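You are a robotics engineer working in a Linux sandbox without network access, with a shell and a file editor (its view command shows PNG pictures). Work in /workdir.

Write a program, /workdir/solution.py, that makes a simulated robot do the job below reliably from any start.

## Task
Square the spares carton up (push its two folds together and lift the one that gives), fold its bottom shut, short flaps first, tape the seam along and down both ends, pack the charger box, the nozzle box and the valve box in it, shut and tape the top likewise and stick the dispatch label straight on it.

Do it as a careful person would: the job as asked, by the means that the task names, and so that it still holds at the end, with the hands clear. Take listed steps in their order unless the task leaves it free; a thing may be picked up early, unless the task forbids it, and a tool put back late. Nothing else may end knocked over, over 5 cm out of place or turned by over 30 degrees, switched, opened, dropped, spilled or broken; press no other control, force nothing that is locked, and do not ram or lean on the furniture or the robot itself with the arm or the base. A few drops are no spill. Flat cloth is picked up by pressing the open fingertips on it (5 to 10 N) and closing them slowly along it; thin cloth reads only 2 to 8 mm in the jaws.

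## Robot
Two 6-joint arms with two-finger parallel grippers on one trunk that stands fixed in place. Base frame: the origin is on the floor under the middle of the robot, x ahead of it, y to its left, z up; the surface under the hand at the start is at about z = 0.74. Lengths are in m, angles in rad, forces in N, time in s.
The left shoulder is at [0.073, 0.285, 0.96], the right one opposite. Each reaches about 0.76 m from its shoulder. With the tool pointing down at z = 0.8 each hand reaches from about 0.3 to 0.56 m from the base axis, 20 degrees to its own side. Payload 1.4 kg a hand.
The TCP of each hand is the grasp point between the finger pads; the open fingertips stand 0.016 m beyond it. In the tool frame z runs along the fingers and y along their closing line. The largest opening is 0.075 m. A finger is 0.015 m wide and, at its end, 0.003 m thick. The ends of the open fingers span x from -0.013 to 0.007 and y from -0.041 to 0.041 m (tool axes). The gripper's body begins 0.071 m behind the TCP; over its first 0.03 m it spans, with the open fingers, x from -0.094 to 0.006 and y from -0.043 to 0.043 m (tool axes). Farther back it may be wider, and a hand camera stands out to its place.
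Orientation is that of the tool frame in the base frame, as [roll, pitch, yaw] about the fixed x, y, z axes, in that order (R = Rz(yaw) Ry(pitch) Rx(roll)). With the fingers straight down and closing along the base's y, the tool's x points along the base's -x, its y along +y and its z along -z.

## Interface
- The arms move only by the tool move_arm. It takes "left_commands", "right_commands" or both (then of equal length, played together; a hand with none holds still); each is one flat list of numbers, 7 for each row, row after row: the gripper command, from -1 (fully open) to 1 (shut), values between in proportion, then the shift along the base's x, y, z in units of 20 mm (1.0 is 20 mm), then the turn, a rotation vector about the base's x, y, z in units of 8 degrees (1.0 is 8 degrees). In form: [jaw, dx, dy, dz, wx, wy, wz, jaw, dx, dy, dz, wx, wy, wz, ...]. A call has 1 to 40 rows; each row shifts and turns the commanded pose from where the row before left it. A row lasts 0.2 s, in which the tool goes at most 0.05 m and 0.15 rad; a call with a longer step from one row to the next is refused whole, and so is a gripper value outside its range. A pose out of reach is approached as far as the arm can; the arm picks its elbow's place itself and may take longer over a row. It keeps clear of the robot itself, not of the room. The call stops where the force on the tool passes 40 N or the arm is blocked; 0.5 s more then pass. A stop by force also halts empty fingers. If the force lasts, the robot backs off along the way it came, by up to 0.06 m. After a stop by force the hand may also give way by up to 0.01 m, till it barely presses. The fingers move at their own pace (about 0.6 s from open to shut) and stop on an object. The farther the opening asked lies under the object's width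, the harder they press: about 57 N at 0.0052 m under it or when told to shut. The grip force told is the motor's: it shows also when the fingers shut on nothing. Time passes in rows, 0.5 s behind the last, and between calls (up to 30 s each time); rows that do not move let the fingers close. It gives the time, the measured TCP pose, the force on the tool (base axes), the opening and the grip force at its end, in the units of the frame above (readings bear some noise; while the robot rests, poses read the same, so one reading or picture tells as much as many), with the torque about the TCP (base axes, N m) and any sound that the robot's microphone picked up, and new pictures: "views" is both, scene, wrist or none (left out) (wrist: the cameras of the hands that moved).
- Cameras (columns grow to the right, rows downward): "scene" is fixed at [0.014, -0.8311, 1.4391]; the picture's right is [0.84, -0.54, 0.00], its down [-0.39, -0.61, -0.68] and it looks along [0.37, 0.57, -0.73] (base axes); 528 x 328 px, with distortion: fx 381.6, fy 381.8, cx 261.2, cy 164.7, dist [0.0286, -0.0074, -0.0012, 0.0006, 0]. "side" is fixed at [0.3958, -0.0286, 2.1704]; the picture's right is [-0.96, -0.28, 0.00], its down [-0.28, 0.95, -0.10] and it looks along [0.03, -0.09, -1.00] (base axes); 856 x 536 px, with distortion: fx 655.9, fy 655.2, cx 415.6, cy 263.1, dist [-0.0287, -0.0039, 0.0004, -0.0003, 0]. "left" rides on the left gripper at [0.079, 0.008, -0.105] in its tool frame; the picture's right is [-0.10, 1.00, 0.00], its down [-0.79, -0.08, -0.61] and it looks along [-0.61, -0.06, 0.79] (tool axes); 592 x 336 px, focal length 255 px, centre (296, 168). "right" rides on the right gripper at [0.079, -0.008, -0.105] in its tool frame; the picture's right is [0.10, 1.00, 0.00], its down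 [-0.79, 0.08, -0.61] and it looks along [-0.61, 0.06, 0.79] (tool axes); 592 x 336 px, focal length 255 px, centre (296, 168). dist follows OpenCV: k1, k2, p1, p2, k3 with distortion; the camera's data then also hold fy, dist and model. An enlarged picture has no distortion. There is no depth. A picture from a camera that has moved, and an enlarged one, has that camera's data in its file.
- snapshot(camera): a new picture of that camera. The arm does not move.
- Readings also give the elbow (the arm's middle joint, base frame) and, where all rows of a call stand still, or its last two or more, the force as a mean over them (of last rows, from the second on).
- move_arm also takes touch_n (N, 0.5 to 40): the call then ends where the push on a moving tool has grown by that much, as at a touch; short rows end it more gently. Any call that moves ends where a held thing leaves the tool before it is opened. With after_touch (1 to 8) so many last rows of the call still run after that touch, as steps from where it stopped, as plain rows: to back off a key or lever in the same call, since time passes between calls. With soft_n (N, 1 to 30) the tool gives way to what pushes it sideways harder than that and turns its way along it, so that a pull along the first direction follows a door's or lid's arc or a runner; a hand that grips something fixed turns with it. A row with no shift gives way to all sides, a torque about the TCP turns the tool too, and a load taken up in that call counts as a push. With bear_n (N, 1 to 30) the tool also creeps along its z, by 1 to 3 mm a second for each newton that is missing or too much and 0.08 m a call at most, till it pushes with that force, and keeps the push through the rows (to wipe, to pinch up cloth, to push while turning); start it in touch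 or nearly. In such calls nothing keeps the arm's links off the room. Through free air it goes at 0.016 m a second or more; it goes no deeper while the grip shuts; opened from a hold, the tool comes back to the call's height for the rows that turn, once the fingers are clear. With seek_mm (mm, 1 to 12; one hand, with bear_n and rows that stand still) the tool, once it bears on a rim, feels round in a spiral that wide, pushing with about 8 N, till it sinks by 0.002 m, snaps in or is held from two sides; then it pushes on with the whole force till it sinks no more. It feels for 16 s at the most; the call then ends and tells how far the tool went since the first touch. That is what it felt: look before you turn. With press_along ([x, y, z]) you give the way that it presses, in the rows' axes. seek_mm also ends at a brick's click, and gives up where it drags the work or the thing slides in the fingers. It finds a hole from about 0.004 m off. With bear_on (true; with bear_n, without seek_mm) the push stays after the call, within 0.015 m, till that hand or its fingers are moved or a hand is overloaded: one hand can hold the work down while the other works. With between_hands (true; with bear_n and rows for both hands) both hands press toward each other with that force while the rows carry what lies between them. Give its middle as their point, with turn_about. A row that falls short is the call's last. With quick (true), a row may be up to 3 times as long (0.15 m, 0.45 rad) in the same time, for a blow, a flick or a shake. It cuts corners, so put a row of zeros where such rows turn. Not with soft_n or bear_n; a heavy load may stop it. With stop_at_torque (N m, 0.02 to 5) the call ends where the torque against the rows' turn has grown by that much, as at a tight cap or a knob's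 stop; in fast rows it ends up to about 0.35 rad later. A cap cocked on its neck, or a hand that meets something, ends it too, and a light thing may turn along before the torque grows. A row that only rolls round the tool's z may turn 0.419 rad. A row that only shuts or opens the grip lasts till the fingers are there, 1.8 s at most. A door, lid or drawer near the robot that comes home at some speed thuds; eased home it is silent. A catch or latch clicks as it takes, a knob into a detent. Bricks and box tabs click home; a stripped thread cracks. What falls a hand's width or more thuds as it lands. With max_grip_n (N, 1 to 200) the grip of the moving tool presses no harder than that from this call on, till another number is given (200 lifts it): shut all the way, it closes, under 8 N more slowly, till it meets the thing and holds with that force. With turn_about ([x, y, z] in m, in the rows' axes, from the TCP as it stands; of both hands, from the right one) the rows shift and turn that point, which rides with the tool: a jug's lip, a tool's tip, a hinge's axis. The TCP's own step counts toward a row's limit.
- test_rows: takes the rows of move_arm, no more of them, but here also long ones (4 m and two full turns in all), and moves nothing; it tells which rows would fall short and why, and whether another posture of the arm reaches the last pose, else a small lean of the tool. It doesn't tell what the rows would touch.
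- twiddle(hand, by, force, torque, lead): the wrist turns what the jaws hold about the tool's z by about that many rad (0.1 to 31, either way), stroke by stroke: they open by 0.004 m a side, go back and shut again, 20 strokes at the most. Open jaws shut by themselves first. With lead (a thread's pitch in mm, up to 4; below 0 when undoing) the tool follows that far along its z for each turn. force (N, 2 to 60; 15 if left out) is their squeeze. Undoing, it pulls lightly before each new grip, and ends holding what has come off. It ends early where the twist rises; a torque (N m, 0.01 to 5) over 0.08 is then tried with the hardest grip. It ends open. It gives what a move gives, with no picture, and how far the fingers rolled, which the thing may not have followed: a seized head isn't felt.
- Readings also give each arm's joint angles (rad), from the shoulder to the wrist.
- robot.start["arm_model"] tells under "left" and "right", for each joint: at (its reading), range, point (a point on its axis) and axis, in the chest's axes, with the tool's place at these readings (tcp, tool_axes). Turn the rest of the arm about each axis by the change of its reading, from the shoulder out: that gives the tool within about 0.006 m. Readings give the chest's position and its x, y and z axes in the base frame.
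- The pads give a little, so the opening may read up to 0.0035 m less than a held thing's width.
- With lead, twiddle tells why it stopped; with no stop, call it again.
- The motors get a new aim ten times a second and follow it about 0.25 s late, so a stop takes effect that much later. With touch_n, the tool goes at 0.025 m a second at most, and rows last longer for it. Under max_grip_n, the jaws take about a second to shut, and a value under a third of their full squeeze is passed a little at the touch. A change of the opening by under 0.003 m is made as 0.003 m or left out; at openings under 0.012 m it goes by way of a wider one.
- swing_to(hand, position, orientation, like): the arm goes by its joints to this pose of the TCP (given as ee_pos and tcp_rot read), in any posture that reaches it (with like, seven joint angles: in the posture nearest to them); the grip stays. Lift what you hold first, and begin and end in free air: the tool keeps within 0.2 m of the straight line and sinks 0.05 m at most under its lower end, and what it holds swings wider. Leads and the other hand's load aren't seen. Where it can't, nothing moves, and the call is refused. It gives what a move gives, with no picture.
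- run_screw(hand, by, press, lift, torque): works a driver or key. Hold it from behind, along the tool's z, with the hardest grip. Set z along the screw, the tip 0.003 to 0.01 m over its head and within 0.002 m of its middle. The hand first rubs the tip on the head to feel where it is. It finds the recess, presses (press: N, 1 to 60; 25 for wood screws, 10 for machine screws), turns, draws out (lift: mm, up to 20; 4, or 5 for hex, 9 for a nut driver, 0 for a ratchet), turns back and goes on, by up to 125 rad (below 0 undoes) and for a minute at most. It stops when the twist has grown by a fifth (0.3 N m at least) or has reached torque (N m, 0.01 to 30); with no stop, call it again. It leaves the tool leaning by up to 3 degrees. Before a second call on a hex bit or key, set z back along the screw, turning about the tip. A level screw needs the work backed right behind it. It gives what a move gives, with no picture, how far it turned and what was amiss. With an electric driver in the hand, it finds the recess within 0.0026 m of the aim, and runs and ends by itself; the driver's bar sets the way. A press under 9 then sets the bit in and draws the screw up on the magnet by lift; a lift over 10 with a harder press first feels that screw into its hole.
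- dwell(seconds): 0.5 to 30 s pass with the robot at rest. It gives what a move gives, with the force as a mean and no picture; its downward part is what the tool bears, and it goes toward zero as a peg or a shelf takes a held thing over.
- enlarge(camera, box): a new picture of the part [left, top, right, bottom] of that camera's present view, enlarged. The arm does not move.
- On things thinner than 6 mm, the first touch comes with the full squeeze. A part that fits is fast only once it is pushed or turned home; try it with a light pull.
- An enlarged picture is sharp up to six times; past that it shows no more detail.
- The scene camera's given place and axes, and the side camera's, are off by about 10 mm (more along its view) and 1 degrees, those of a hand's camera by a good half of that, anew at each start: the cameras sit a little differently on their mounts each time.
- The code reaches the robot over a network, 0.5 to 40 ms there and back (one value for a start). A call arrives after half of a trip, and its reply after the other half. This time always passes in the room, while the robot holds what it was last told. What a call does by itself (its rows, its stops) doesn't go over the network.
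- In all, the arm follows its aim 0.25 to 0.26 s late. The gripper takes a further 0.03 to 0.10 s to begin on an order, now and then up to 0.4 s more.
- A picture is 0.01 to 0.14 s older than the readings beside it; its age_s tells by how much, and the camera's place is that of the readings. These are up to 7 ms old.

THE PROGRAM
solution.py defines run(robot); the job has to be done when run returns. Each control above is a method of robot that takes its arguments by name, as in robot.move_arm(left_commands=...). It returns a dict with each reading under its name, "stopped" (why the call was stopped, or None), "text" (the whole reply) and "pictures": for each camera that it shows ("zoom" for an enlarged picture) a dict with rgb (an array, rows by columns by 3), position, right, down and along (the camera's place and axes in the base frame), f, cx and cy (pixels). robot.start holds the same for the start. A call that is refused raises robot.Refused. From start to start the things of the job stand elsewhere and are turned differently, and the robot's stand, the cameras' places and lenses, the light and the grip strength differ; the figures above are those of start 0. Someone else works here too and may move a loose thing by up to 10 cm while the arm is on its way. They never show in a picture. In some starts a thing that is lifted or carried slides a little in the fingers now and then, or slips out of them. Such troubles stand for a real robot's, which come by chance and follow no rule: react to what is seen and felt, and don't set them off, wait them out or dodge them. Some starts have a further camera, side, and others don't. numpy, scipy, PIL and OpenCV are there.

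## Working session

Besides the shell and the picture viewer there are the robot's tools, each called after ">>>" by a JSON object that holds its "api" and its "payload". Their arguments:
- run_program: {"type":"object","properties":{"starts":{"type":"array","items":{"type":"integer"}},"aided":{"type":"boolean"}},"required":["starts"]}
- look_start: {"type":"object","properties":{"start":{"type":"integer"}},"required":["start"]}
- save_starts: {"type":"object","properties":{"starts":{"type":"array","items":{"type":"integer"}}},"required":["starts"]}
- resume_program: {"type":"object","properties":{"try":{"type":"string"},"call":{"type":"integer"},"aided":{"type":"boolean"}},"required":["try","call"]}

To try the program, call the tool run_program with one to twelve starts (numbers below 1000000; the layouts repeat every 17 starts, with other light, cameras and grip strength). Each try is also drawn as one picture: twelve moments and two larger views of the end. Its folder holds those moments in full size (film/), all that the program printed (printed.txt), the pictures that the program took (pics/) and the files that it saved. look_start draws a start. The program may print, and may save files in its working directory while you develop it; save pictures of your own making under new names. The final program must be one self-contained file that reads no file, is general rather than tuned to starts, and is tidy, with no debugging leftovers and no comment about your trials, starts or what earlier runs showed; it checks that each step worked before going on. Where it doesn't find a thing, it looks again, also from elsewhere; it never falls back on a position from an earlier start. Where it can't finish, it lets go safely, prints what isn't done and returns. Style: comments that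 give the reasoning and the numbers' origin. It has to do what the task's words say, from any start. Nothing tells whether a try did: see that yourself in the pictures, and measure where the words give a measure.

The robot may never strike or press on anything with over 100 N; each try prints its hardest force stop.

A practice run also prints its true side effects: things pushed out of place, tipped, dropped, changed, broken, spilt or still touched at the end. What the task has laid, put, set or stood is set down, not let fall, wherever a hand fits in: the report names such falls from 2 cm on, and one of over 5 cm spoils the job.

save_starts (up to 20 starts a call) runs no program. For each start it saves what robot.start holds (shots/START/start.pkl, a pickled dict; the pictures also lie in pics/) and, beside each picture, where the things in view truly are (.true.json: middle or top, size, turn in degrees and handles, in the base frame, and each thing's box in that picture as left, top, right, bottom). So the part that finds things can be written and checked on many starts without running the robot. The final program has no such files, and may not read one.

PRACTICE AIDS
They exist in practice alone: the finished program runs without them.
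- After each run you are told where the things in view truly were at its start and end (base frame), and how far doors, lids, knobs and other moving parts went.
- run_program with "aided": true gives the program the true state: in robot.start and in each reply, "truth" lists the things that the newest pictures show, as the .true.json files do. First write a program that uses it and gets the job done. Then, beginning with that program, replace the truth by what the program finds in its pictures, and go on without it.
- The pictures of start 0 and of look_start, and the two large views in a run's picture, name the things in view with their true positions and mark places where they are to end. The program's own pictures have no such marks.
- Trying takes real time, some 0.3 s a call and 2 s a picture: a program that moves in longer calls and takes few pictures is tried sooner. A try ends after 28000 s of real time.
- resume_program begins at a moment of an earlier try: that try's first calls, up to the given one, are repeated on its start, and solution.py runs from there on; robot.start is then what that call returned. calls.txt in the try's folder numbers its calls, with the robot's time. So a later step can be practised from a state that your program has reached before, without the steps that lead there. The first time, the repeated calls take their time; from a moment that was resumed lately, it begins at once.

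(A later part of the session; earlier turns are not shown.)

>>> {"api": "run_program", "payload": {"starts": [10]}}

```text
start 10: the program ran to its end; ended at 44 s after 44 calls; force stops 0; side effects: none; picture: runs/004_start10/film.png
truly, at the start (base frame, m): spares carton middle [0.445, -0.135, 0.742], turned -90.0 degrees; charger box middle [0.581, 0.213, 0.76], turned -68.0 degrees; spares carton inside top [0.4, -0.135, 0.828], turned -90.0 degrees; nozzle box middle [0.454, 0.089, 0.756], turned -167.0 degrees; valve box middle [0.403, 0.227, 0.758], turned -20.0 degrees; dispatch label middle [0.58, 0.07, 0.815], turned -90.0 degrees; spares carton front bottom flap middle [0.351, -0.135, 0.742], turned to 0.0 degrees (shut 90.0, open 0.0); spares carton left bottom flap middle [0.355, -0.1, 0.749], turned to 0.0 degrees (shut 90.0, open 0.0); spares carton back bottom flap middle [0.351, -0.305, 0.752], turned to 0.0 degrees (shut 90.0, open 0.0); spares carton left wall middle [0.445, -0.1, 0.749], turned to 2.0 degrees (shut 90.0, open 0.0); spares carton back wall middle [0.445, -0.305, 0.752], turned to 178.0 degrees (shut 90.0, open 0.0); spares carton front top flap middle [0.539, -0.135, 0.742], turned to 0.0 degrees (shut 90.0, open 0.0); spares carton left top flap middle [0.535, -0.1, 0.749], turned to 0.0 degrees (shut 90.0, open 0.0); spares carton back top flap middle [0.539, -0.305, 0.752], turned to 0.0 degrees (shut 90.0, open 0.0); label feeder middle [0.606, 0.07, 0.777], turned -90.0 degrees; red tape gun middle [0.479, -0.576, 0.769], turned 10.0 degrees
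truly, at the end (base frame, m): spares carton middle [0.445, -0.135, 0.742], turned -90.0 degrees; charger box middle [0.581, 0.213, 0.76], turned -68.0 degrees; spares carton inside top [0.4, -0.135, 0.828], turned -90.0 degrees; nozzle box middle [0.454, 0.089, 0.756], turned -167.0 degrees; valve box middle [0.403, 0.227, 0.758], turned -20.0 degrees; dispatch label middle [0.58, 0.07, 0.815], turned -90.0 degrees; spares carton front bottom flap middle [0.351, -0.135, 0.742], turned to 0.0 degrees (shut 90.0, open 0.0); spares carton left bottom flap middle [0.355, -0.1, 0.749], turned to 0.0 degrees (shut 90.0, open 0.0); spares carton back bottom flap middle [0.351, -0.305, 0.752], turned to 0.0 degrees (shut 90.0, open 0.0); spares carton left wall middle [0.445, -0.1, 0.749], turned to 2.0 degrees (shut 90.0, open 0.0); spares carton back wall middle [0.445, -0.305, 0.752], turned to 178.0 degrees (shut 90.0, open 0.0); spares carton front top flap middle [0.539, -0.135, 0.742], turned to 0.0 degrees (shut 90.0, open 0.0); spares carton left top flap middle [0.535, -0.1, 0.749], turned to 0.0 degrees (shut 90.0, open 0.0); spares carton back top flap middle [0.539, -0.305, 0.752], turned to 0.0 degrees (shut 90.0, open 0.0); label feeder middle [0.606, 0.07, 0.777], turned -90.0 degrees; red tape gun middle [0.479, -0.576, 0.769], turned 10.0 degrees
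truly, parts that move: spares carton front bottom flap turns from 90 (shut) to 0 (open) degrees: 0 at the start, 0 to 0 on the way, 0 at the end; spares carton left bottom flap turns from 90 (shut) to 0 (open) degrees: 0 at the start, 0 to 0 on the way, 0 at the end; spares carton back bottom flap turns from 90 (shut) to 0 (open) degrees: 0 at the start, 0 to 0 on the way, 0 at the end; spares carton left wall turns from 90 (shut) to 0 (open) degrees: 2 at the start, 2 to 2 on the way, 2 at the end; spares carton back wall turns from 90 (shut) to 0 (open) degrees: 178 at the start, 178 to 178 on the way, 178 at the end; spares carton front top flap turns from 90 (shut) to 0 (open) degrees: 0 at the start, 0 to 0 on the way, 0 at the end; spares carton left top flap turns from 90 (shut) to 0 (open) degrees: 0 at the start, 0 to 0 on the way, 0 at the end; spares carton back top flap turns from 90 (shut) to 0 (open) degrees: 0 at the start, 0 to 0 on the way, 0 at the end
-0.1851, 0.949] [3.136, -0.018, -3.136] [2.4, 1.3, 1.2] 0.0749 [0.33, 0.316, 0.0, 1.585, 1.257, 1.56, 0.325] None
-z.002 25.8 [0.346, -0.1854, 0.9466] [3.136, -0.018, -3.136] [3.7, 2.7, 1.9] 0.0749 [0.33, 0.316, 0.0, 1.593, 1.248, 1.56, 0.325] None
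-z.002 26.5 [0.346, -0.1851, 0.9452] [3.136, -0.018, -3.136] [3.8, 1.3, 0.4] 0.0749 [0.33, 0.316, 0.0, 1.599, 1.241, 1.56, 0.325] None
-z.002 27.2 [0.3459, -0.1854, 0.9435] [3.136, -0.018, -3.136] [4.2, 2.0, 1.6] 0.0749 [0.33, 0.316, 0.0, 1.606, 1.234, 1.56, 0.325] None
-z.002 27.9 [0.3461, -0.1853, 0.9416] [3.136, -0.016, -3.136] [3.0, 2.3, 1.1] 0.0749 [0.33, 0.316, 0.0, 1.613, 1.227, 1.56, 0.325] None
-z.002 28.7 [0.3469, -0.185, 0.9411] [3.134, -0.012, -3.136] [3.6, 2.3, 0.4] 0.0749 [0.33, 0.316, 0.0, 1.614, 1.22, 1.56, 0.325] None
+z.002 29.4 [0.347, -0.185, 0.941] [3.134, -0.01, -3.136] [1.7, 1.0, 0.5] 0.0749 [0.33, 0.316, 0.0, 1.614, 1.22, 1.56, 0.325] None
+z.002 30.1 [0.3466, -0.1852, 0.9412] [3.134, -0.012, -3.136] [1.3, 1.5, -1.2] 0.0749 [0.33, 0.316, 0.0, 1.614, 1.222, 1.56, 0.325] None
+z.002 30.8 [0.3465, -0.1853, 0.9414] [3.135, -0.014, -3.136] [0.8, 1.7, -0.9] 0.0749 [0.33, 0.316, 0.0, 1.614, 1.222, 1.56, 0.325] None
+z.002 31.5 [0.3455, -0.186, 0.9416] [3.137, -0.018, -3.137] [0.5, 0.3, -0.7] 0.0749 [0.33, 0.316, 0.0, 1.614, 1.227, 1.56, 0.325] None
+z.002 32.3 [0.3441, -0.1864, 0.9422] [3.138, -0.023, -3.138] [-1.7, 0.9, -2.7] 0.0749 [0.33, 0.316, 0.0, 1.614, 1.234, 1.56, 0.325] None
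+z.002 33.0 [0.3442, -0.1864, 0.944] [3.138, -0.024, -3.138] [-0.4, 0.9, -1.6] 0.0749 [0.328, 0.316, 0.0, 1.606, 1.241, 1.56, 0.325] None
+z.002 33.7 [0.3444, -0.1863, 0.9456] [3.138, -0.024, -3.138] [-0.5, 0.2, -2.4] 0.0749 [0.328, 0.314, 0.0, 1.6, 1.248, 1.56, 0.325] None
+z.002 34.4 [0.3441, -0.1864, 0.9472] [3.14, -0.024, -3.138] [-0.5, 1.0, -2.7] 0.0749 [0.328, 0.314, 0.0, 1.595, 1.255, 1.56, 0.325] None
wall 14.048789978027344
long 43.5 [0.3446, -0.1865, 0.9482] [3.138, -0.023, -3.138] [0.5, -0.3, -0.5] 0.0 [0.328, 0.312, 0.0, 1.592, 1.257, 1.56, 0.325] None
wall 5.305098056793213
wall 0.7099244594573975
taken
{'stopped': None, 'text': 'right hand would fall short: row 1 (row 1: joint 4 at its end (1 is at the shoulder); short by 0.289 m and 0.0 rad; no clear posture reaches the last pose from here)', 'right hand would fall short': 'row 1 (row 1: joint 4 at its end (1 is at the shoulder); short by 0.289 m and 0.0 rad; no clear posture reaches the last pose from here)', 'pictures': {}}
wall 0.10965394973754883
```

```bash
cd /workdir; cat $(ls -d runs/* | tail -1)/printed.txt
```

```text
/workdir/runs/004_start10 ['.link', 'solution.py', 'printed.txt', 'pics'] 3.13.15 (main, Aug  5 2026, 12:25:43) [GCC 15.3.0] True
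start 0.0 [0.3465, -0.1877, 0.9572] [3.131, -0.002, -3.136] [-0.2, 0.4, -0.1] 0.0749 [0.323, 0.295, 0.0, 1.576, 1.269, 1.56, 0.318] None
zero 0.8 [0.3466, -0.1878, 0.9572] [3.131, -0.002, -3.136] [0.4, 0.7, 0.0] 0.0749 [0.323, 0.295, 0.0, 1.576, 1.269, 1.56, 0.318] None
zero 1.5 [0.3466, -0.1878, 0.9572] [3.131, -0.002, -3.136] [-0.1, 0.7, 0.2] 0.0749 [0.323, 0.295, 0.0, 1.576, 1.269, 1.56, 0.318] None
zero 2.2 [0.3466, -0.1878, 0.9572] [3.131, -0.002, -3.136] [0.4, 0.1, 0.2] 0.0749 [0.323, 0.295, 0.0, 1.576, 1.269, 1.56, 0.318] None
time_s: 2.2
left_ee_pos: [0.2642, 0.4585, 0.9538]
left_tcp_rot: [-3.142, -0.017, -3.135]
left_ft_force: [0.3, 1.3, -0.1]
left_mean force: [0.15, -0.11, -0.04]
left_wrist_torque: [0.02, 0.02, 0.02]
left_gripper_width: 0.0749
left_grip_force: 0.1
left_joint angles: [-0.564, 0.105, 0.0, 1.822, 1.229, 1.58, -0.557]
left_elbow: [0.1, 0.3259, 1.2228]
right_ee_pos: [0.3466, -0.1878, 0.9572]
right_tcp_rot: [3.131, -0.002, -3.136]
right_ft_force: [0.4, 0.1, 0.2]
right_mean force: [0.11, -0.11, 0.16]
right_wrist_torque: [0.02, -0.05, 0.02]
right_gripper_width: 0.0749
right_grip_force: 0.1
right_joint angles: [0.323, 0.295, 0.0, 1.576, 1.269, 1.56, 0.318]
right_elbow: [0.152, -0.269, 1.213]
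right joints allow a turn about the tool's z of: [1.745, -2.443]
chest position: [-0.0, 0.0001, 0.9602]
chest axes: [[1.0, 0.0, 0.0], [0.0, 1.0, 0.0], [0.0, 0.0, 1.0]]
dict_keys(['stopped', 'text', 'time_s', 'left_ee_pos', 'left_tcp_rot', 'left_ft_force', 'left_mean force', 'left_wrist_torque', 'left_gripper_width', 'left_grip_force', 'left_joint angles', 'left_elbow', 'right_ee_pos', 'right_tcp_rot', 'right_ft_force', 'right_mean force', 'right_wrist_torque', 'right_gripper_width', 'right_grip_force', 'right_joint angles', 'right_elbow', "right joints allow a turn about the tool's z of", 'chest position', 'chest axes', 'pictures'])
wall 1.4364688396453857
+x.1 3.7 [0.4495, -0.1832, 0.9594] [3.124, 0.031, -3.141] [-5.5, -1.4, -1.6] 0.0749 [0.26, 0.707, 0.0, 0.944, 1.456, 1.562, 0.258] None
-x.1 5.2 [0.3451, -0.1904, 0.9559] [3.14, -0.028, -3.131] [3.4, 1.0, 1.5] 0.0749 [0.318, 0.314, 0.0, 1.562, 1.292, 1.56, 0.307] None
+x.1 6.8 [0.4495, -0.1845, 0.9588] [3.125, 0.033, -3.142] [-6.9, -1.8, -2.9] 0.0749 [0.257, 0.703, 0.0, 0.951, 1.45, 1.562, 0.257] None
-x.1 8.3 [0.3463, -0.1903, 0.9541] [3.14, -0.028, -3.131] [3.8, 1.0, 1.8] 0.0749 [0.318, 0.319, 0.0, 1.562, 1.288, 1.56, 0.307] None
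+x.1 9.8 [0.4488, -0.1848, 0.96] [3.124, 0.033, -3.14] [-5.5, -1.2, -2.0] 0.0749 [0.257, 0.702, 0.0, 0.949, 1.454, 1.562, 0.255] None
-x.1 11.3 [0.3457, -0.19, 0.955] [3.14, -0.028, -3.131] [3.5, 0.9, 2.3] 0.0749 [0.318, 0.318, 0.0, 1.56, 1.29, 1.56, 0.307] None
wall 6.00348973274231
+y.002 12.1 [0.348, -0.1878, 0.9537] [3.136, -0.017, -3.137] [3.2, 0.5, 1.0] 0.0749 [0.321, 0.318, 0.0, 1.564, 1.276, 1.56, 0.316] None
+y.002 12.8 [0.3471, -0.1858, 0.9537] [3.136, -0.017, -3.135] [2.6, -0.2, 0.3] 0.0749 [0.328, 0.318, 0.0, 1.564, 1.276, 1.56, 0.321] None
+y.002 13.6 [0.3469, -0.1848, 0.9537] [3.136, -0.017, -3.135] [2.0, -0.3, -0.1] 0.0749 [0.33, 0.318, 0.0, 1.564, 1.276, 1.56, 0.323] None
+y.002 14.3 [0.3461, -0.1825, 0.9537] [3.136, -0.017, -3.133] [1.8, -0.2, -0.3] 0.0749 [0.339, 0.318, 0.0, 1.564, 1.276, 1.56, 0.33] None
+y.002 15.0 [0.3452, -0.1805, 0.9535] [3.136, -0.017, -3.135] [1.1, -1.0, -0.8] 0.0749 [0.344, 0.318, 0.0, 1.564, 1.276, 1.56, 0.337] None
+y.002 15.7 [0.3447, -0.1792, 0.9536] [3.136, -0.017, -3.137] [-0.5, -0.6, -1.4] 0.0749 [0.347, 0.318, 0.0, 1.564, 1.276, 1.56, 0.342] None
+y.002 16.4 [0.344, -0.177, 0.9538] [3.136, -0.017, -3.134] [0.4, 0.1, -1.1] 0.0749 [0.354, 0.318, 0.0, 1.564, 1.276, 1.56, 0.347] None
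+y.002 17.2 [0.3437, -0.1755, 0.9536] [3.136, -0.017, -3.134] [-1.6, -2.0, -1.0] 0.0749 [0.36, 0.318, 0.0, 1.564, 1.276, 1.56, 0.353] None
-y.002 17.9 [0.3437, -0.1753, 0.9537] [3.136, -0.017, -3.134] [0.8, 0.1, -1.0] 0.0749 [0.36, 0.318, 0.0, 1.562, 1.276, 1.56, 0.353] None
-y.002 18.6 [0.3439, -0.1758, 0.9537] [3.136, -0.017, -3.136] [1.6, 0.6, -0.3] 0.0749 [0.358, 0.318, 0.0, 1.562, 1.276, 1.56, 0.353] None
-y.002 19.3 [0.3442, -0.1766, 0.954] [3.136, -0.017, -3.138] [1.4, 1.5, 0.2] 0.0749 [0.354, 0.318, 0.0, 1.562, 1.276, 1.56, 0.353] None
-y.002 20.0 [0.3443, -0.1771, 0.954] [3.136, -0.017, -3.138] [1.6, 0.9, 0.4] 0.0749 [0.353, 0.318, 0.0, 1.564, 1.276, 1.56, 0.351] None
-y.002 20.8 [0.3448, -0.1784, 0.9538] [3.136, -0.017, -3.138] [2.0, 1.7, 0.6] 0.0749 [0.351, 0.318, 0.0, 1.564, 1.276, 1.56, 0.346] None
-y.002 21.5 [0.3456, -0.1807, 0.954] [3.136, -0.017, -3.14] [2.5, 1.9, 0.1] 0.0749 [0.342, 0.316, 0.0, 1.564, 1.276, 1.56, 0.34] None
-y.002 22.2 [0.3461, -0.1822, 0.954] [3.136, -0.017, -3.138] [2.5, 0.8, 0.6] 0.0749 [0.339, 0.316, 0.0, 1.564, 1.276, 1.56, 0.335] None
-y.002 22.9 [0.3468, -0.1841, 0.9542] [3.136, -0.016, -3.138] [4.1, 1.4, 0.7] 0.0749 [0.333, 0.316, 0.0, 1.564, 1.276, 1.56, 0.328] None
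-z.002 23.6 [0.3468, -0.1844, 0.9531] [3.136, -0.016, -3.136] [3.4, 2.2, 1.7] 0.0749 [0.332, 0.316, 0.0, 1.567, 1.271, 1.56, 0.326] None
-z.002 24.4 [0.346, -0.1853, 0.9505] [3.136, -0.019, -3.136] [4.1, 2.3, 1.2] 0.0749 [0.33, 0.316, 0.0, 1.578, 1.264, 1.56, 0.325] None
-z.002 25.1 [0.3462, -0.1851, 0.949] [3.136, -0.018, -3.136] [2.4, 1.3, 1.2] 0.0749 [0.33, 0.316, 0.0, 1.585, 1.257, 1.56, 0.325] None
-z.002 25.8 [0.346, -0.1854, 0.9466] [3.136, -0.018, -3.136] [3.7, 2.7, 1.9] 0.0749 [0.33, 0.316, 0.0, 1.593, 1.248, 1.56, 0.325] None
-z.002 26.5 [0.346, -0.1851, 0.9452] [3.136, -0.018, -3.136] [3.8, 1.3, 0.4] 0.0749 [0.33, 0.316, 0.0, 1.599, 1.241, 1.56, 0.325] None
-z.002 27.2 [0.3459, -0.1854, 0.9435] [3.136, -0.018, -3.136] [4.2, 2.0, 1.6] 0.0749 [0.33, 0.316, 0.0, 1.606, 1.234, 1.56, 0.325] None
-z.002 27.9 [0.3461, -0.1853, 0.9416] [3.136, -0.016, -3.136] [3.0, 2.3, 1.1] 0.0749 [0.33, 0.316, 0.0, 1.613, 1.227, 1.56, 0.325] None
-z.002 28.7 [0.3469, -0.185, 0.9411] [3.134, -0.012, -3.136] [3.6, 2.3, 0.4] 0.0749 [0.33, 0.316, 0.0, 1.614, 1.22, 1.56, 0.325] None
+z.002 29.4 [0.347, -0.185, 0.941] [3.134, -0.01, -3.136] [1.7, 1.0, 0.5] 0.0749 [0.33, 0.316, 0.0, 1.614, 1.22, 1.56, 0.325] None
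+z.002 30.1 [0.3466, -0.1852, 0.9412] [3.134, -0.012, -3.136] [1.3, 1.5, -1.2] 0.0749 [0.33, 0.316, 0.0, 1.614, 1.222, 1.56, 0.325] None
+z.002 30.8 [0.3465, -0.1853, 0.9414] [3.135, -0.014, -3.136] [0.8, 1.7, -0.9] 0.0749 [0.33, 0.316, 0.0, 1.614, 1.222, 1.56, 0.325] None
+z.002 31.5 [0.3455, -0.186, 0.9416] [3.137, -0.018, -3.137] [0.5, 0.3, -0.7] 0.0749 [0.33, 0.316, 0.0, 1.614, 1.227, 1.56, 0.325] None
+z.002 32.3 [0.3441, -0.1864, 0.9422] [3.138, -0.023, -3.138] [-1.7, 0.9, -2.7] 0.0749 [0.33, 0.316, 0.0, 1.614, 1.234, 1.56, 0.325] None
+z.002 33.0 [0.3442, -0.1864, 0.944] [3.138, -0.024, -3.138] [-0.4, 0.9, -1.6] 0.0749 [0.328, 0.316, 0.0, 1.606, 1.241, 1.56, 0.325] None
+z.002 33.7 [0.3444, -0.1863, 0.9456] [3.138, -0.024, -3.138] [-0.5, 0.2, -2.4] 0.0749 [0.328, 0.314, 0.0, 1.6, 1.248, 1.56, 0.325] None
+z.002 34.4 [0.3441, -0.1864, 0.9472] [3.14, -0.024, -3.138] [-0.5, 1.0, -2.7] 0.0749 [0.328, 0.314, 0.0, 1.595, 1.255, 1.56, 0.325] None
wall 14.048789978027344
long 43.5 [0.3446, -0.1865, 0.9482] [3.138, -0.023, -3.138] [0.5, -0.3, -0.5] 0.0 [0.328, 0.312, 0.0, 1.592, 1.257, 1.56, 0.325] None
wall 5.305098056793213
wall 0.7099244594573975
taken
{'stopped': None, 'text': 'right hand would fall short: row 1 (row 1: joint 4 at its end (1 is at the shoulder); short by 0.289 m and 0.0 rad; no clear posture reaches the last pose from here)', 'right hand would fall short': 'row 1 (row 1: joint 4 at its end (1 is at the shoulder); short by 0.289 m and 0.0 rad; no clear posture reaches the last pose from here)', 'pictures': {}}
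wall 0.10965394973754883
```

```bash
cd /workdir && cat > dev/base.py <<'EOF'
import numpy as np, json, time, os, sys, pickle
import cv2
from scipy.spatial.transform import Rotation as Rot
np.set_printoptions(precision=3, suppress=True, linewidth=200)
TABLE=0.74
D=np.deg2rad
def A(*a): return np.array(a,float)
def unit(v): v=np.asarray(v,float); return v/np.linalg.norm(v)
def rot(axis,ang): return Rot.from_rotvec(unit(axis)*ang).as_matrix()
def rv(R): return Rot.from_matrix(R).as_rotvec()
X,Y,Z=np.eye(3)
def frame(z,x=None,y=None):
    z=unit(z)
    if x is not None:
        x=unit(np.asarray(x,float)-z*np.dot(x,z)); y=np.cross(z,x)
    else:
        y=unit(np.asarray(y,float)-z*np.dot(y,z)); x=np.cross(y,z)
    return np.column_stack([x,y,z])
DOWN=frame(-Z,x=-X)
TIP=0.016
J=[0,1,3,4,5,6]
class Kin:
    def __init__(s,m,chest=(0,0,0.96)):
        c=np.array(chest)
        s.q0=np.array(m['at'])[J]; s.lim=np.array(m['range'])[J]
        s.pt=np.array(m['point'])[J]+c; s.ax=np.array([unit(a) for a in np.array(m['axis'])[J]])
        s.p0=np.array(m['tcp'])+c; s.R0=Rot.from_matrix(np.array(m['tool_axes']).T).as_matrix()
    def chain(s,q):
        R=np.eye(3); t=np.zeros(3); pts=[]; axs=[]
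        Rs=Rot.from_rotvec(s.ax*(np.asarray(q)-s.q0)[:,None]).as_matrix()
        for i in range(6):
            pts.append(R@s.pt[i]+t); axs.append(R@s.ax[i])
            t=t+R@(s.pt[i]-Rs[i]@s.pt[i]); R=R@Rs[i]
        return R@s.p0+t, R@s.R0, np.array(pts), np.array(axs)
    def fk(s,q): return s.chain(q)[:2]
    def ik(s,p,R,q,it=60):
        q=np.array(q,float)
        for _ in range(it):
            pp,RR,pts,axs=s.chain(q)
            e=np.r_[p-pp,0.2*rv(R@RR.T)]
            if np.linalg.norm(e)<1e-4: break
            Jm=np.vstack([np.cross(axs,pp-pts).T,0.2*axs.T])
            dq=Jm.T@np.linalg.solve(Jm@Jm.T+1e-4*np.eye(6),e)
            dq*=min(1,0.4/np.abs(dq).max())
            q=np.clip(q+dq,s.lim[:,0],s.lim[:,1])
        return q,np.linalg.norm(e)
    def margin(s,q): return np.minimum(q-s.lim[:,0],s.lim[:,1]-q)
def project(pic,P):
    P=np.atleast_2d(P)-np.array(pic['position'])
    z=P@np.array(pic['along']); x=P@np.array(pic['right'])/z; y=P@np.array(pic['down'])/z
    if 'dist' in pic:
        k1,k2,p1,p2,k3=pic['dist']; r=x*x+y*y; f=1+k1*r+k2*r*r+k3*r**3
        x,y=x*f+2*p1*x*y+p2*(r+2*x*x),y*f+p1*(r+2*y*y)+2*p2*x*y
    return np.c_[pic['f']*x+pic['cx'],pic.get('fy',pic['f'])*y+pic['cy']]
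def onplane(pic,uv,z):
    uv=np.atleast_2d(uv).astype(float)
    d=np.outer((uv[:,0]-pic['cx'])/pic['f'],pic['right'])+np.outer((uv[:,1]-pic['cy'])/pic.get('fy',pic['f']),pic['down'])+np.array(pic['along'])
    o=np.array(pic['position']); return o+d*((z-o[2])/d[:,2])[:,None]
class Rig:
    def __init__(s,robot,state=None):
        s.robot=robot; s.r=robot.start; s.n=0; s.logf=open('log.txt','w'); s.t0=time.time()
        s.cmd={h:s.pose(h) for h in ('left','right')}
        s.jaw={h:-1.0 for h in s.cmd}; s.mem={}
        s.cams={k:{a:b for a,b in v.items() if a!='rgb'} for k,v in robot.start['pictures'].items()}
        s.model=robot.start.get('arm_model')
        if state:
            st=pickle.load(open(state,'rb')); s.__dict__.update(st)
        s.kin={h:Kin(s.model[h]) for h in s.cmd}
    def save(s):
        pickle.dump({k:getattr(s,k) for k in('cmd','jaw','mem','cams','model','n')},open(f'state_{s.n}.pkl','wb'))
    def log(s,*a):
        print(f'[{s.n} {s.r["time_s"]:.0f}s]',*a,file=s.logf); s.logf.flush()
    def call(s,name,**kw):
        r=getattr(s.robot,name)(**kw); s.n+=1
        if 'left_ee_pos' in r: s.r=r
        s.last=r
        return r
    def pose(s,h): return np.array(s.r[h+'_ee_pos']),Rot.from_euler('xyz',s.r[h+'_tcp_rot']).as_matrix()
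    def q(s,h): return np.array(s.r[h+'_joint angles'])[J]
    def show(s,h,tag=''):
        p,R=s.pose(h); c,C=s.cmd[h]
        s.log(tag,h[0],'p',p,'err mm',np.round((p-c)*1e3,1),'deg',np.round(np.degrees(rv(R@C.T)),1),'F',np.array(s.r[h+'_ft_force']),'w',s.r[h+'_gripper_width'],'q',np.round(s.q(h),2))
    def move(s,left=None,right=None,v=0.15,w=0.6,hold=0,tag='',**kw):
        """each of left/right: a waypoint (p,R[,jaw]) or a list of them; None entries keep the value"""
        way={h:(x if isinstance(x,list) else [x]) for h,x in(('left',left),('right',right)) if x is not None}
        n=max(len(x) for x in way.values()); rows={h:[] for h in way}; path={h:[] for h in way}
        cur={h:s.cmd[h] for h in way}; jaw=dict(s.jaw)
        for i in range(n):
            seg={}; k=1
            for h,x in way.items():
                t=x[min(i,len(x)-1)]
                p=cur[h][0] if t[0] is None else np.array(t[0],float); R=cur[h][1] if t[1] is None else t[1]
                if len(t)>2 and t[2] is not None: jaw[h]=t[2]
                seg[h]=(p-cur[h][0],rv(R@cur[h][1].T))
                k=max(k,int(np.ceil(max(np.linalg.norm(seg[h][0])/min(v*.2,.049),np.linalg.norm(seg[h][1])/min(w*.2,.148))-1e-6)))
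            for h in way:
                for j in range(k):
                    rows[h].append([jaw[h],*(seg[h][0]/k/0.02),*(seg[h][1]/k/D(8))])
                    cur[h]=(cur[h][0]+seg[h][0]/k,Rot.from_rotvec(seg[h][1]/k).as_matrix()@cur[h][1]); path[h].append(cur[h])
        for h in way:
            for j in range(hold): rows[h].append([jaw[h]]+[0]*6); path[h].append(cur[h])
        m=len(next(iter(rows.values())))
        for a in range(0,m,40):
            r=s.call('move_arm',**{h+'_commands':[float(x) for row in rows[h][a:a+40] for x in row] for h in way},**kw)
            for h in way:
                s.cmd[h]=path[h][min(a+40,m)-1]; s.jaw[h]=rows[h][min(a+40,m)-1][0]
            extra=[l for l in r['text'].split('\n') if not l.startswith(('left_','right_','time_s','chest','left joints','right joints'))]
            if extra: s.log('TEXT',extra)
            if r['stopped']:
                s.log('STOP',r['stopped'])
                for h in way: s.cmd[h]=s.pose(h)
                break
        for h in way: s.show(h,tag)
        s.save()
        return r
    def swing(s,h,p,R,like=None):
        kw={} if like is None else dict(like=[float(x) for x in np.insert(like,2,0)])
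        r=s.call('swing_to',hand=h,position=[float(x) for x in p],orientation=[float(x) for x in Rot.from_matrix(R).as_euler('xyz')],**kw)
        s.cmd[h]=(np.array(p,float),R); s.show(h,'swing'); s.save(); return r
    def zoom(s,cam,c,rad):
        pic=s.cams[cam]; uv=project(pic,c)[0]; d=np.dot(np.array(c)-pic['position'],pic['along']); hh=pic['f']*rad/d; ww=hh*1.6
        W,H={'scene':(528,328),'side':(856,536)}[cam]
        ww=min(ww,W/2); hh=min(hh,H/2)
        u=np.clip(uv[0],ww,W-ww); v=np.clip(uv[1],hh,H-hh)
        r=s.call('enlarge',camera=cam,box=[int(u-ww),int(v-hh),int(u+ww),int(v+hh)]); s.save()
        return r['pictures']['zoom']
    def shot(s,name,c,rad=0.22,cams=('scene','side')):
        ims=[]
        for cam in cams:
            if cam in('left','right'): im=s.call('snapshot',camera=cam)['pictures'][cam]['rgb']; s.save()
            else: im=s.zoom(cam,c,rad)['rgb']
            ims.append(cv2.resize(np.asarray(im),(528,328),interpolation=cv2.INTER_AREA))
        im=np.hstack(ims)[:,:,::-1].copy(); cv2.putText(im,f'{s.n} {name}',(4,14),0,0.5,(0,255,255),1)
        cv2.imwrite(f'shot_{s.n:03d}.png',im)
        s.truth(name)
    def things(s):
        return {t['name'].replace('spares carton','c'):t for t in (s.last if hasattr(s,'last') else s.robot.start).get('truth') or []}
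    def truth(s,tag=''):
        T=s.things()
        if not T: return
        o=[]
        for n,t in T.items():
            if n in('c','red tape gun'): o.append(f"{n}:{t['centre']} y{t['yaw']:.0f} t{t['tilt']}")
            elif 'now' in t: o.append(''.join(w[0] for w in n.split()[1:])+f":{t['now']:.0f}")
        s.log('T',tag,' '.join(o))
        json.dump(T,open(f'truth_{s.n}.json','w'))
def tipose(tip,R): return (np.asarray(tip,float)-R[:,2]*TIP,R)
EOF
cat > dev/sheet.py <<'EOF'
import sys,glob,cv2,numpy as np
d=sys.argv[1] if len(sys.argv)>1 and sys.argv[1]!='-' else sorted(glob.glob('/workdir/runs/*'))[-1]
cols=int(sys.argv[2]) if len(sys.argv)>2 else 2
fs=sorted(glob.glob(d+'/shot_*.png'))
if len(sys.argv)>3: fs=fs[int(sys.argv[3]):int(sys.argv[4])]
ims=[cv2.imread(f) for f in fs]
if ims:
    w=max(i.shape[1] for i in ims); h=max(i.shape[0] for i in ims)
    ims=[np.pad(i,((0,h-i.shape[0]),(0,w-i.shape[1]),(0,0))) for i in ims]
    while len(ims)%cols: ims.append(np.zeros_like(ims[0]))
    im=np.vstack([np.hstack(ims[i:i+cols]) for i in range(0,len(ims),cols)])
    if im.shape[1]>1600: im=cv2.resize(im,None,fx=1600/im.shape[1],fy=1600/im.shape[1],interpolation=cv2.INTER_AREA)
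    cv2.imwrite('/workdir/pics/sheet.png',im)
print(d,len(fs))
EOF
cat > dev/l <<'EOF'
#!/bin/bash
d=$(ls -d /workdir/runs/* | tail -1); python3 /workdir/dev/sheet.py $d ${1:-2}; cut -c1-${2:-260} $d/log.txt
EOF
chmod +x dev/l
cat > solution.py <<'EOF'
import sys; sys.path.insert(0,'/workdir/dev')
from base import *
def run(robot):
    g=Rig(robot)
    c=A(0.445,-0.2,0.83)
    RL=rot(X,D(-25))@DOWN; RR=rot(X,D(20))@DOWN
    fl=A(0.445,-0.015,0.745); fr=A(0.445,-0.425,0.748)
    g.move(left=(*tipose(fl+A(0,0.02,0.15),RL),1),right=(*tipose(fr+A(0,-0.02,0.15),RR),1),v=0.2)
    g.move(left=tipose(fl+A(0,0.02,0.03),RL),right=tipose(fr+A(0,-0.02,0.03),RR),v=0.2)
    g.move(left=tipose(fl+A(0,0.02,-0.008),RL),right=tipose(fr+A(0,-0.02,-0.010),RR),v=0.05)
    g.shot('down',c)
    g.shot('L',fl+Z*0.1,0.13)
    g.move(left=tipose(fl+A(0,0.002,-0.008),RL),right=tipose(fr+A(0,-0.002,-0.010),RR),v=0.03)
    g.truth()
    piv=A(0.445,-0.255,0.743)
    def fold(a): return piv+0.17*A(0,-np.cos(D(a)),np.sin(D(a)))
    g.move(right=tipose(fr+A(0,0.012,-0.008),RR),v=0.03); g.truth()
    for a in (8,15,25,40):
        g.move(right=tipose(fold(a)+A(0,0.010,-0.008),RR),v=0.05); g.truth()
    g.shot('40',c)
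EOF
```

```text
(no output)
```

>>> {"api": "run_program", "payload": {"starts": [10], "aided": true}}

```text
start 10: the program ran to its end; ended at 13 s after 15 calls; force stops 0; side effects: spares label is still touched; picture: runs/005_start10/film.png
truly, at the start (base frame, m): spares carton middle [0.445, -0.135, 0.742], turned -90.0 degrees; charger box middle [0.581, 0.213, 0.76], turned -68.0 degrees; spares carton inside top [0.4, -0.135, 0.828], turned -90.0 degrees; nozzle box middle [0.454, 0.089, 0.756], turned -167.0 degrees; valve box middle [0.403, 0.227, 0.758], turned -20.0 degrees; dispatch label middle [0.58, 0.07, 0.815], turned -90.0 degrees; spares carton front bottom flap middle [0.351, -0.135, 0.742], turned to 0.0 degrees (shut 90.0, open 0.0); spares carton left bottom flap middle [0.355, -0.1, 0.749], turned to 0.0 degrees (shut 90.0, open 0.0); spares carton back bottom flap middle [0.351, -0.305, 0.752], turned to 0.0 degrees (shut 90.0, open 0.0); spares carton left wall middle [0.445, -0.1, 0.749], turned to 2.0 degrees (shut 90.0, open 0.0); spares carton back wall middle [0.445, -0.305, 0.752], turned to 178.0 degrees (shut 90.0, open 0.0); spares carton front top flap middle [0.539, -0.135, 0.742], turned to 0.0 degrees (shut 90.0, open 0.0); spares carton left top flap middle [0.535, -0.1, 0.749], turned to 0.0 degrees (shut 90.0, open 0.0); spares carton back top flap middle [0.539, -0.305, 0.752], turned to 0.0 degrees (shut 90.0, open 0.0); label feeder middle [0.606, 0.07, 0.777], turned -90.0 degrees; red tape gun middle [0.479, -0.576, 0.769], turned 10.0 degrees
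truly, at the end (base frame, m): spares carton middle [0.445, -0.112, 0.742], turned -90.0 degrees; charger box middle [0.581, 0.213, 0.76], turned -68.0 degrees; spares carton inside top [0.401, -0.112, 0.828], turned -90.0 degrees; nozzle box middle [0.454, 0.089, 0.756], turned -167.0 degrees; valve box middle [0.403, 0.227, 0.758], turned -20.0 degrees; dispatch label middle [0.58, 0.07, 0.821], turned -90.0 degrees; spares carton left wall middle [0.446, -0.077, 0.749], turned to 2.0 degrees (shut 90.0, open 0.0); spares carton right wall middle [0.444, -0.317, 0.745], turned to 2.0 degrees (shut 90.0, open 0.0); spares carton left top flap middle [0.536, -0.078, 0.749], turned to 0.0 degrees (shut 90.0, open 0.0); spares carton back wall middle [0.444, -0.282, 0.752], turned to 178.0 degrees (shut 90.0, open 0.0); spares carton left bottom flap middle [0.356, -0.076, 0.749], turned to 0.0 degrees (shut 90.0, open 0.0); spares carton back bottom flap middle [0.35, -0.281, 0.752], turned to 0.0 degrees (shut 90.0, open 0.0); spares carton front top flap middle [0.539, -0.113, 0.742], turned to 0.0 degrees (shut 90.0, open 0.0); label feeder middle [0.606, 0.07, 0.777], turned -90.0 degrees; spares carton back top flap middle [0.538, -0.283, 0.752], turned to 0.0 degrees (shut 90.0, open 0.0); spares carton front bottom flap middle [0.352, -0.111, 0.742], turned to 0.0 degrees (shut 90.0, open 0.0)
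truly, parts that move: spares carton front bottom flap turns from 90 (shut) to 0 (open) degrees: 0 at the start, 0 to 0 on the way, 0 at the end; spares carton left bottom flap turns from 90 (shut) to 0 (open) degrees: 0 at the start, 0 to 0 on the way, 0 at the end; spares carton back bottom flap turns from 90 (shut) to 0 (open) degrees: 0 at the start, 0 to 0 on the way, 0 at the end; spares carton left wall turns from 90 (shut) to 0 (open) degrees: 2 at the start, 2 to 2 on the way, 2 at the end; spares carton back wall turns from 90 (shut) to 0 (open) degrees: 178 at the start, 178 to 178 on the way, 178 at the end; spares carton front top flap turns from 90 (shut) to 0 (open) degrees: 0 at the start, 0 to 0 on the way, 0 at the end; spares carton left top flap turns from 90 (shut) to 0 (open) degrees: 0 at the start, 0 to 0 on the way, 0 at the end; spares carton back top flap turns from 90 (shut) to 0 (open) degrees: 0 at the start, 0 to 0 on the way, 0 at the end
```

```bash
cd /workdir; dev/l 1
```

```text
/workdir/runs/005_start10 3
[1 3s] TEXT ['right hand out of reach, approached as far as the arm can: row 13 (row 13: joint 4 at its end (1 is at the shoulder); short by 0.016 m and 0.017 rad)']
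[1 3s]  l p [0.447 0.016 0.912] err mm [2.  4.2 2.9] deg [ 0.4 -1.6 -0.5] F [-6.7  2.9 -2.2] w 0.0 q [0.47 0.8  1.03 1.08 1.2  0.49]
[1 3s]  r p [ 0.444 -0.44   0.917] err mm [-0.7 10.8  3.8] deg [-2.7 -1.5 -0.5] F [-2.8  2.5 -0.7] w 0.0 q [-0.42  0.86  0.88  1.5   1.28 -0.43]
[2 4s]  l p [0.443 0.015 0.795] err mm [-1.6  2.9  6. ] deg [1.1 0.5 0. ] F [0.2 1.2 1.5] w 0.0 q [0.47 0.94 1.26 0.75 1.2  0.51]
[2 4s]  r p [ 0.435 -0.435  0.803] err mm [-10.   15.5  10.3] deg [-1.4  0.9 -0.3] F [0.  0.5 1. ] w 0.0 q [-0.42  0.94  1.2   1.15  1.28 -0.44]
[3 6s]  l p [0.451 0.011 0.783] err mm [ 6.1 -1.2 31.5] deg [-0.  -1.4  0.1] F [-2.1  2.8 10.2] w 0.0 q [0.47 0.96 1.27 0.68 1.2  0.51]
[3 6s]  r p [ 0.442 -0.438  0.765] err mm [-2.7 12.1 11.9] deg [-2.1 -0.8 -0.3] F [-0.3 -0.2  1.7] w 0.0 q [-0.42  1.01  1.23  1.02  1.28 -0.44]
[5 6s] T down c:[0.445, -0.135, 0.742] y-90 t0 lw:2 bw:178 red tape gun:[0.479, -0.576, 0.769] y10 t0 ltf:0 lbf:0 bbf:0 btf:0 ftf:0 fbf:0
[7 6s] T L c:[0.445, -0.135, 0.742] y-90 t0 lw:2 bw:178 red tape gun:[0.479, -0.576, 0.769] y10 t0 ltf:0 lbf:0 btf:0 bbf:0 ftf:0 fbf:0
[8 7s]  l p [0.451 0.007 0.784] err mm [ 6.1 13.1 32.5] deg [ 0.6 -0.2  1.9] F [-8.8  8.7 11.7] w 0.0 q [0.48 0.98 1.24 0.7  1.2  0.55]
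[8 7s]  r p [ 0.439 -0.428  0.754] err mm [-6.1  4.4  1.4] deg [-2.1 -0.3 -0.1] F [ 4.6 -6.1  1.2] w 0.0 q [-0.4   1.    1.28  0.98  1.28 -0.42]
[8 7s] T  c:[0.445, -0.129, 0.746] y-90 t2 lw:2 bw:178 ltf:0 lbf:0 bbf:0 red tape gun:[0.479, -0.576, 0.769] y10 t0 btf:0 ftf:0 fbf:0
[9 8s]  r p [ 0.44  -0.42   0.755] err mm [-5.4 -1.3 -0.2] deg [-3.1 -0.2 -0.1] F [ 4.3 -4.8  1.4] w 0.0 q [-0.38  0.99  1.31  0.95  1.3  -0.39]
[9 8s] T  c:[0.446, -0.122, 0.742] y-90 t0 lw:2 bw:178 ltf:0 lbf:0 bbf:0 btf:0 red tape gun:[0.479, -0.576, 0.769] y10 t0 ftf:0 fbf:0
[10 9s]  r p [ 0.438 -0.412  0.761] err mm [ -7.    6.3 -12.7] deg [-2.2  0.4  0.1] F [ 4.6 -2.9 -1.7] w 0.0 q [-0.37  0.97  1.31  0.98  1.28 -0.39]
[10 9s] T  c:[0.445, -0.113, 0.742] y-90 t0 lw:2 bw:178 ltf:0 lbf:0 bbf:0 ftf:0 btf:0 fbf:0 red tape gun:[0.479, -0.576, 0.769] y10 t0
[11 10s]  r p [ 0.435 -0.405  0.782] err mm [ -9.8  10.2 -12.1] deg [-1.3  1.1  0. ] F [ 1.4 -1.5 -1.6] w 0.0 q [-0.36  0.93  1.31  1.03  1.27 -0.38]
[11 10s] T  c:[0.445, -0.112, 0.742] y-90 t0 lw:2 bw:178 ltf:0 lbf:0 bbf:0 ftf:0 btf:0 fbf:0 red tape gun:[0.479, -0.576, 0.769] y10 t0
[12 11s]  r p [ 0.435 -0.393  0.809] err mm [-10.3  11.7 -12.8] deg [-1.2  1.3  0.1] F [ 0.4 -2.  -1.7] w 0.0 q [-0.33  0.87  1.31  1.09  1.27 -0.35]
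[12 11s] T  c:[0.445, -0.112, 0.742] y-90 t0 lw:2 bw:178 ltf:0 lbf:0 bbf:0 ftf:0 btf:0 fbf:0 red tape gun:[0.479, -0.576, 0.769] y10 t0
[13 13s]  r p [ 0.434 -0.371  0.847] err mm [-11.1   9.6 -12.2] deg [-1.3  1.3  0. ] F [ 0.6 -0.1 -1.4] w 0.0 q [-0.29  0.78  1.31  1.17  1.26 -0.3 ]
[13 13s] T  c:[0.445, -0.112, 0.742] y-90 t0 lw:2 ltf:0 bw:178 lbf:0 bbf:0 ftf:0 btf:0 fbf:0 red tape gun:[0.479, -0.576, 0.769] y10 t0
[15 13s] T 40 c:[0.445, -0.112, 0.742] y-90 t0 lw:2 ltf:0 bw:178 lbf:0 bbf:0 ftf:0 btf:0 fbf:0 red tape gun:[0.479, -0.576, 0.769] y10 t0
```

View /workdir/pics/sheet.png

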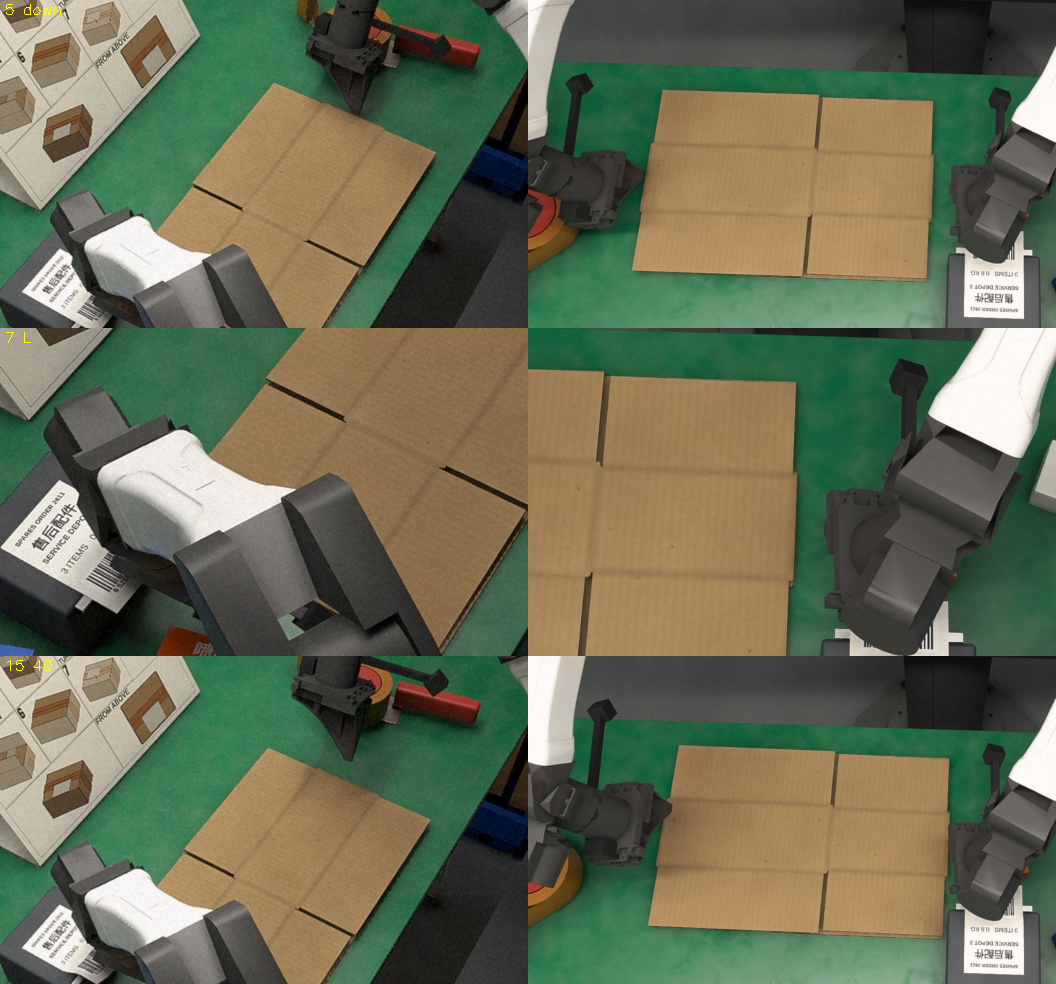

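```bash
cd /workdir && cat > solution.py <<'EOF'
import sys; sys.path.insert(0,'/workdir/dev')
from base import *
def run(robot):
    g=Rig(robot); rng=np.random.default_rng(1); data=[]
    q={h:g.q(h) for h in g.cmd}
    def ok(h,qq):
        k=g.kin[h]; p,R,pts,_=k.chain(qq); sg=1 if h=='left' else -1
        return k.margin(qq).min()>0.15 and p[2]>0.98 and p[2]<1.3 and 0.25<p[0]<0.52 and 0.14<sg*p[1]<0.6 and pts[3][2]>1.03 and pts[3][0]>0.15 and sg*pts[3][1]>0.14 and R[2,2]<0.2 and 0.4<qq[4]<2.7
    for i in range(70):
        way={}
        for h in g.cmd:
            k=g.kin[h]; sc=[0.35,0.35,0.06][i%3]
            for t in range(2000):
                qq=q[h]+rng.normal(size=6)*sc*A(.6,.7,1,1,1,1.5)
                if ok(h,qq): break
            way[h]=[k.fk(q[h]+(qq-q[h])*f) for f in (0.25,0.5,0.75,1)]
            q[h]=qq
        v=[0.15,0.06,0.15,0.25][i%4]
        r=g.move(left=way['left'],right=way['right'],v=v,w=v*4)
        r1={k:v for k,v in r.items() if k not in('pictures','truth')}
        r2=None
        if i%5==0:
            r2=g.call('dwell',seconds=1.0); r2={k:v for k,v in r2.items() if k not in('pictures','truth')}
        data.append((dict(g.cmd),dict(q),r1,r2,v))
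        pickle.dump((g.model,data),open('data.pkl','wb'))
EOF
```

```text
(no output)
```

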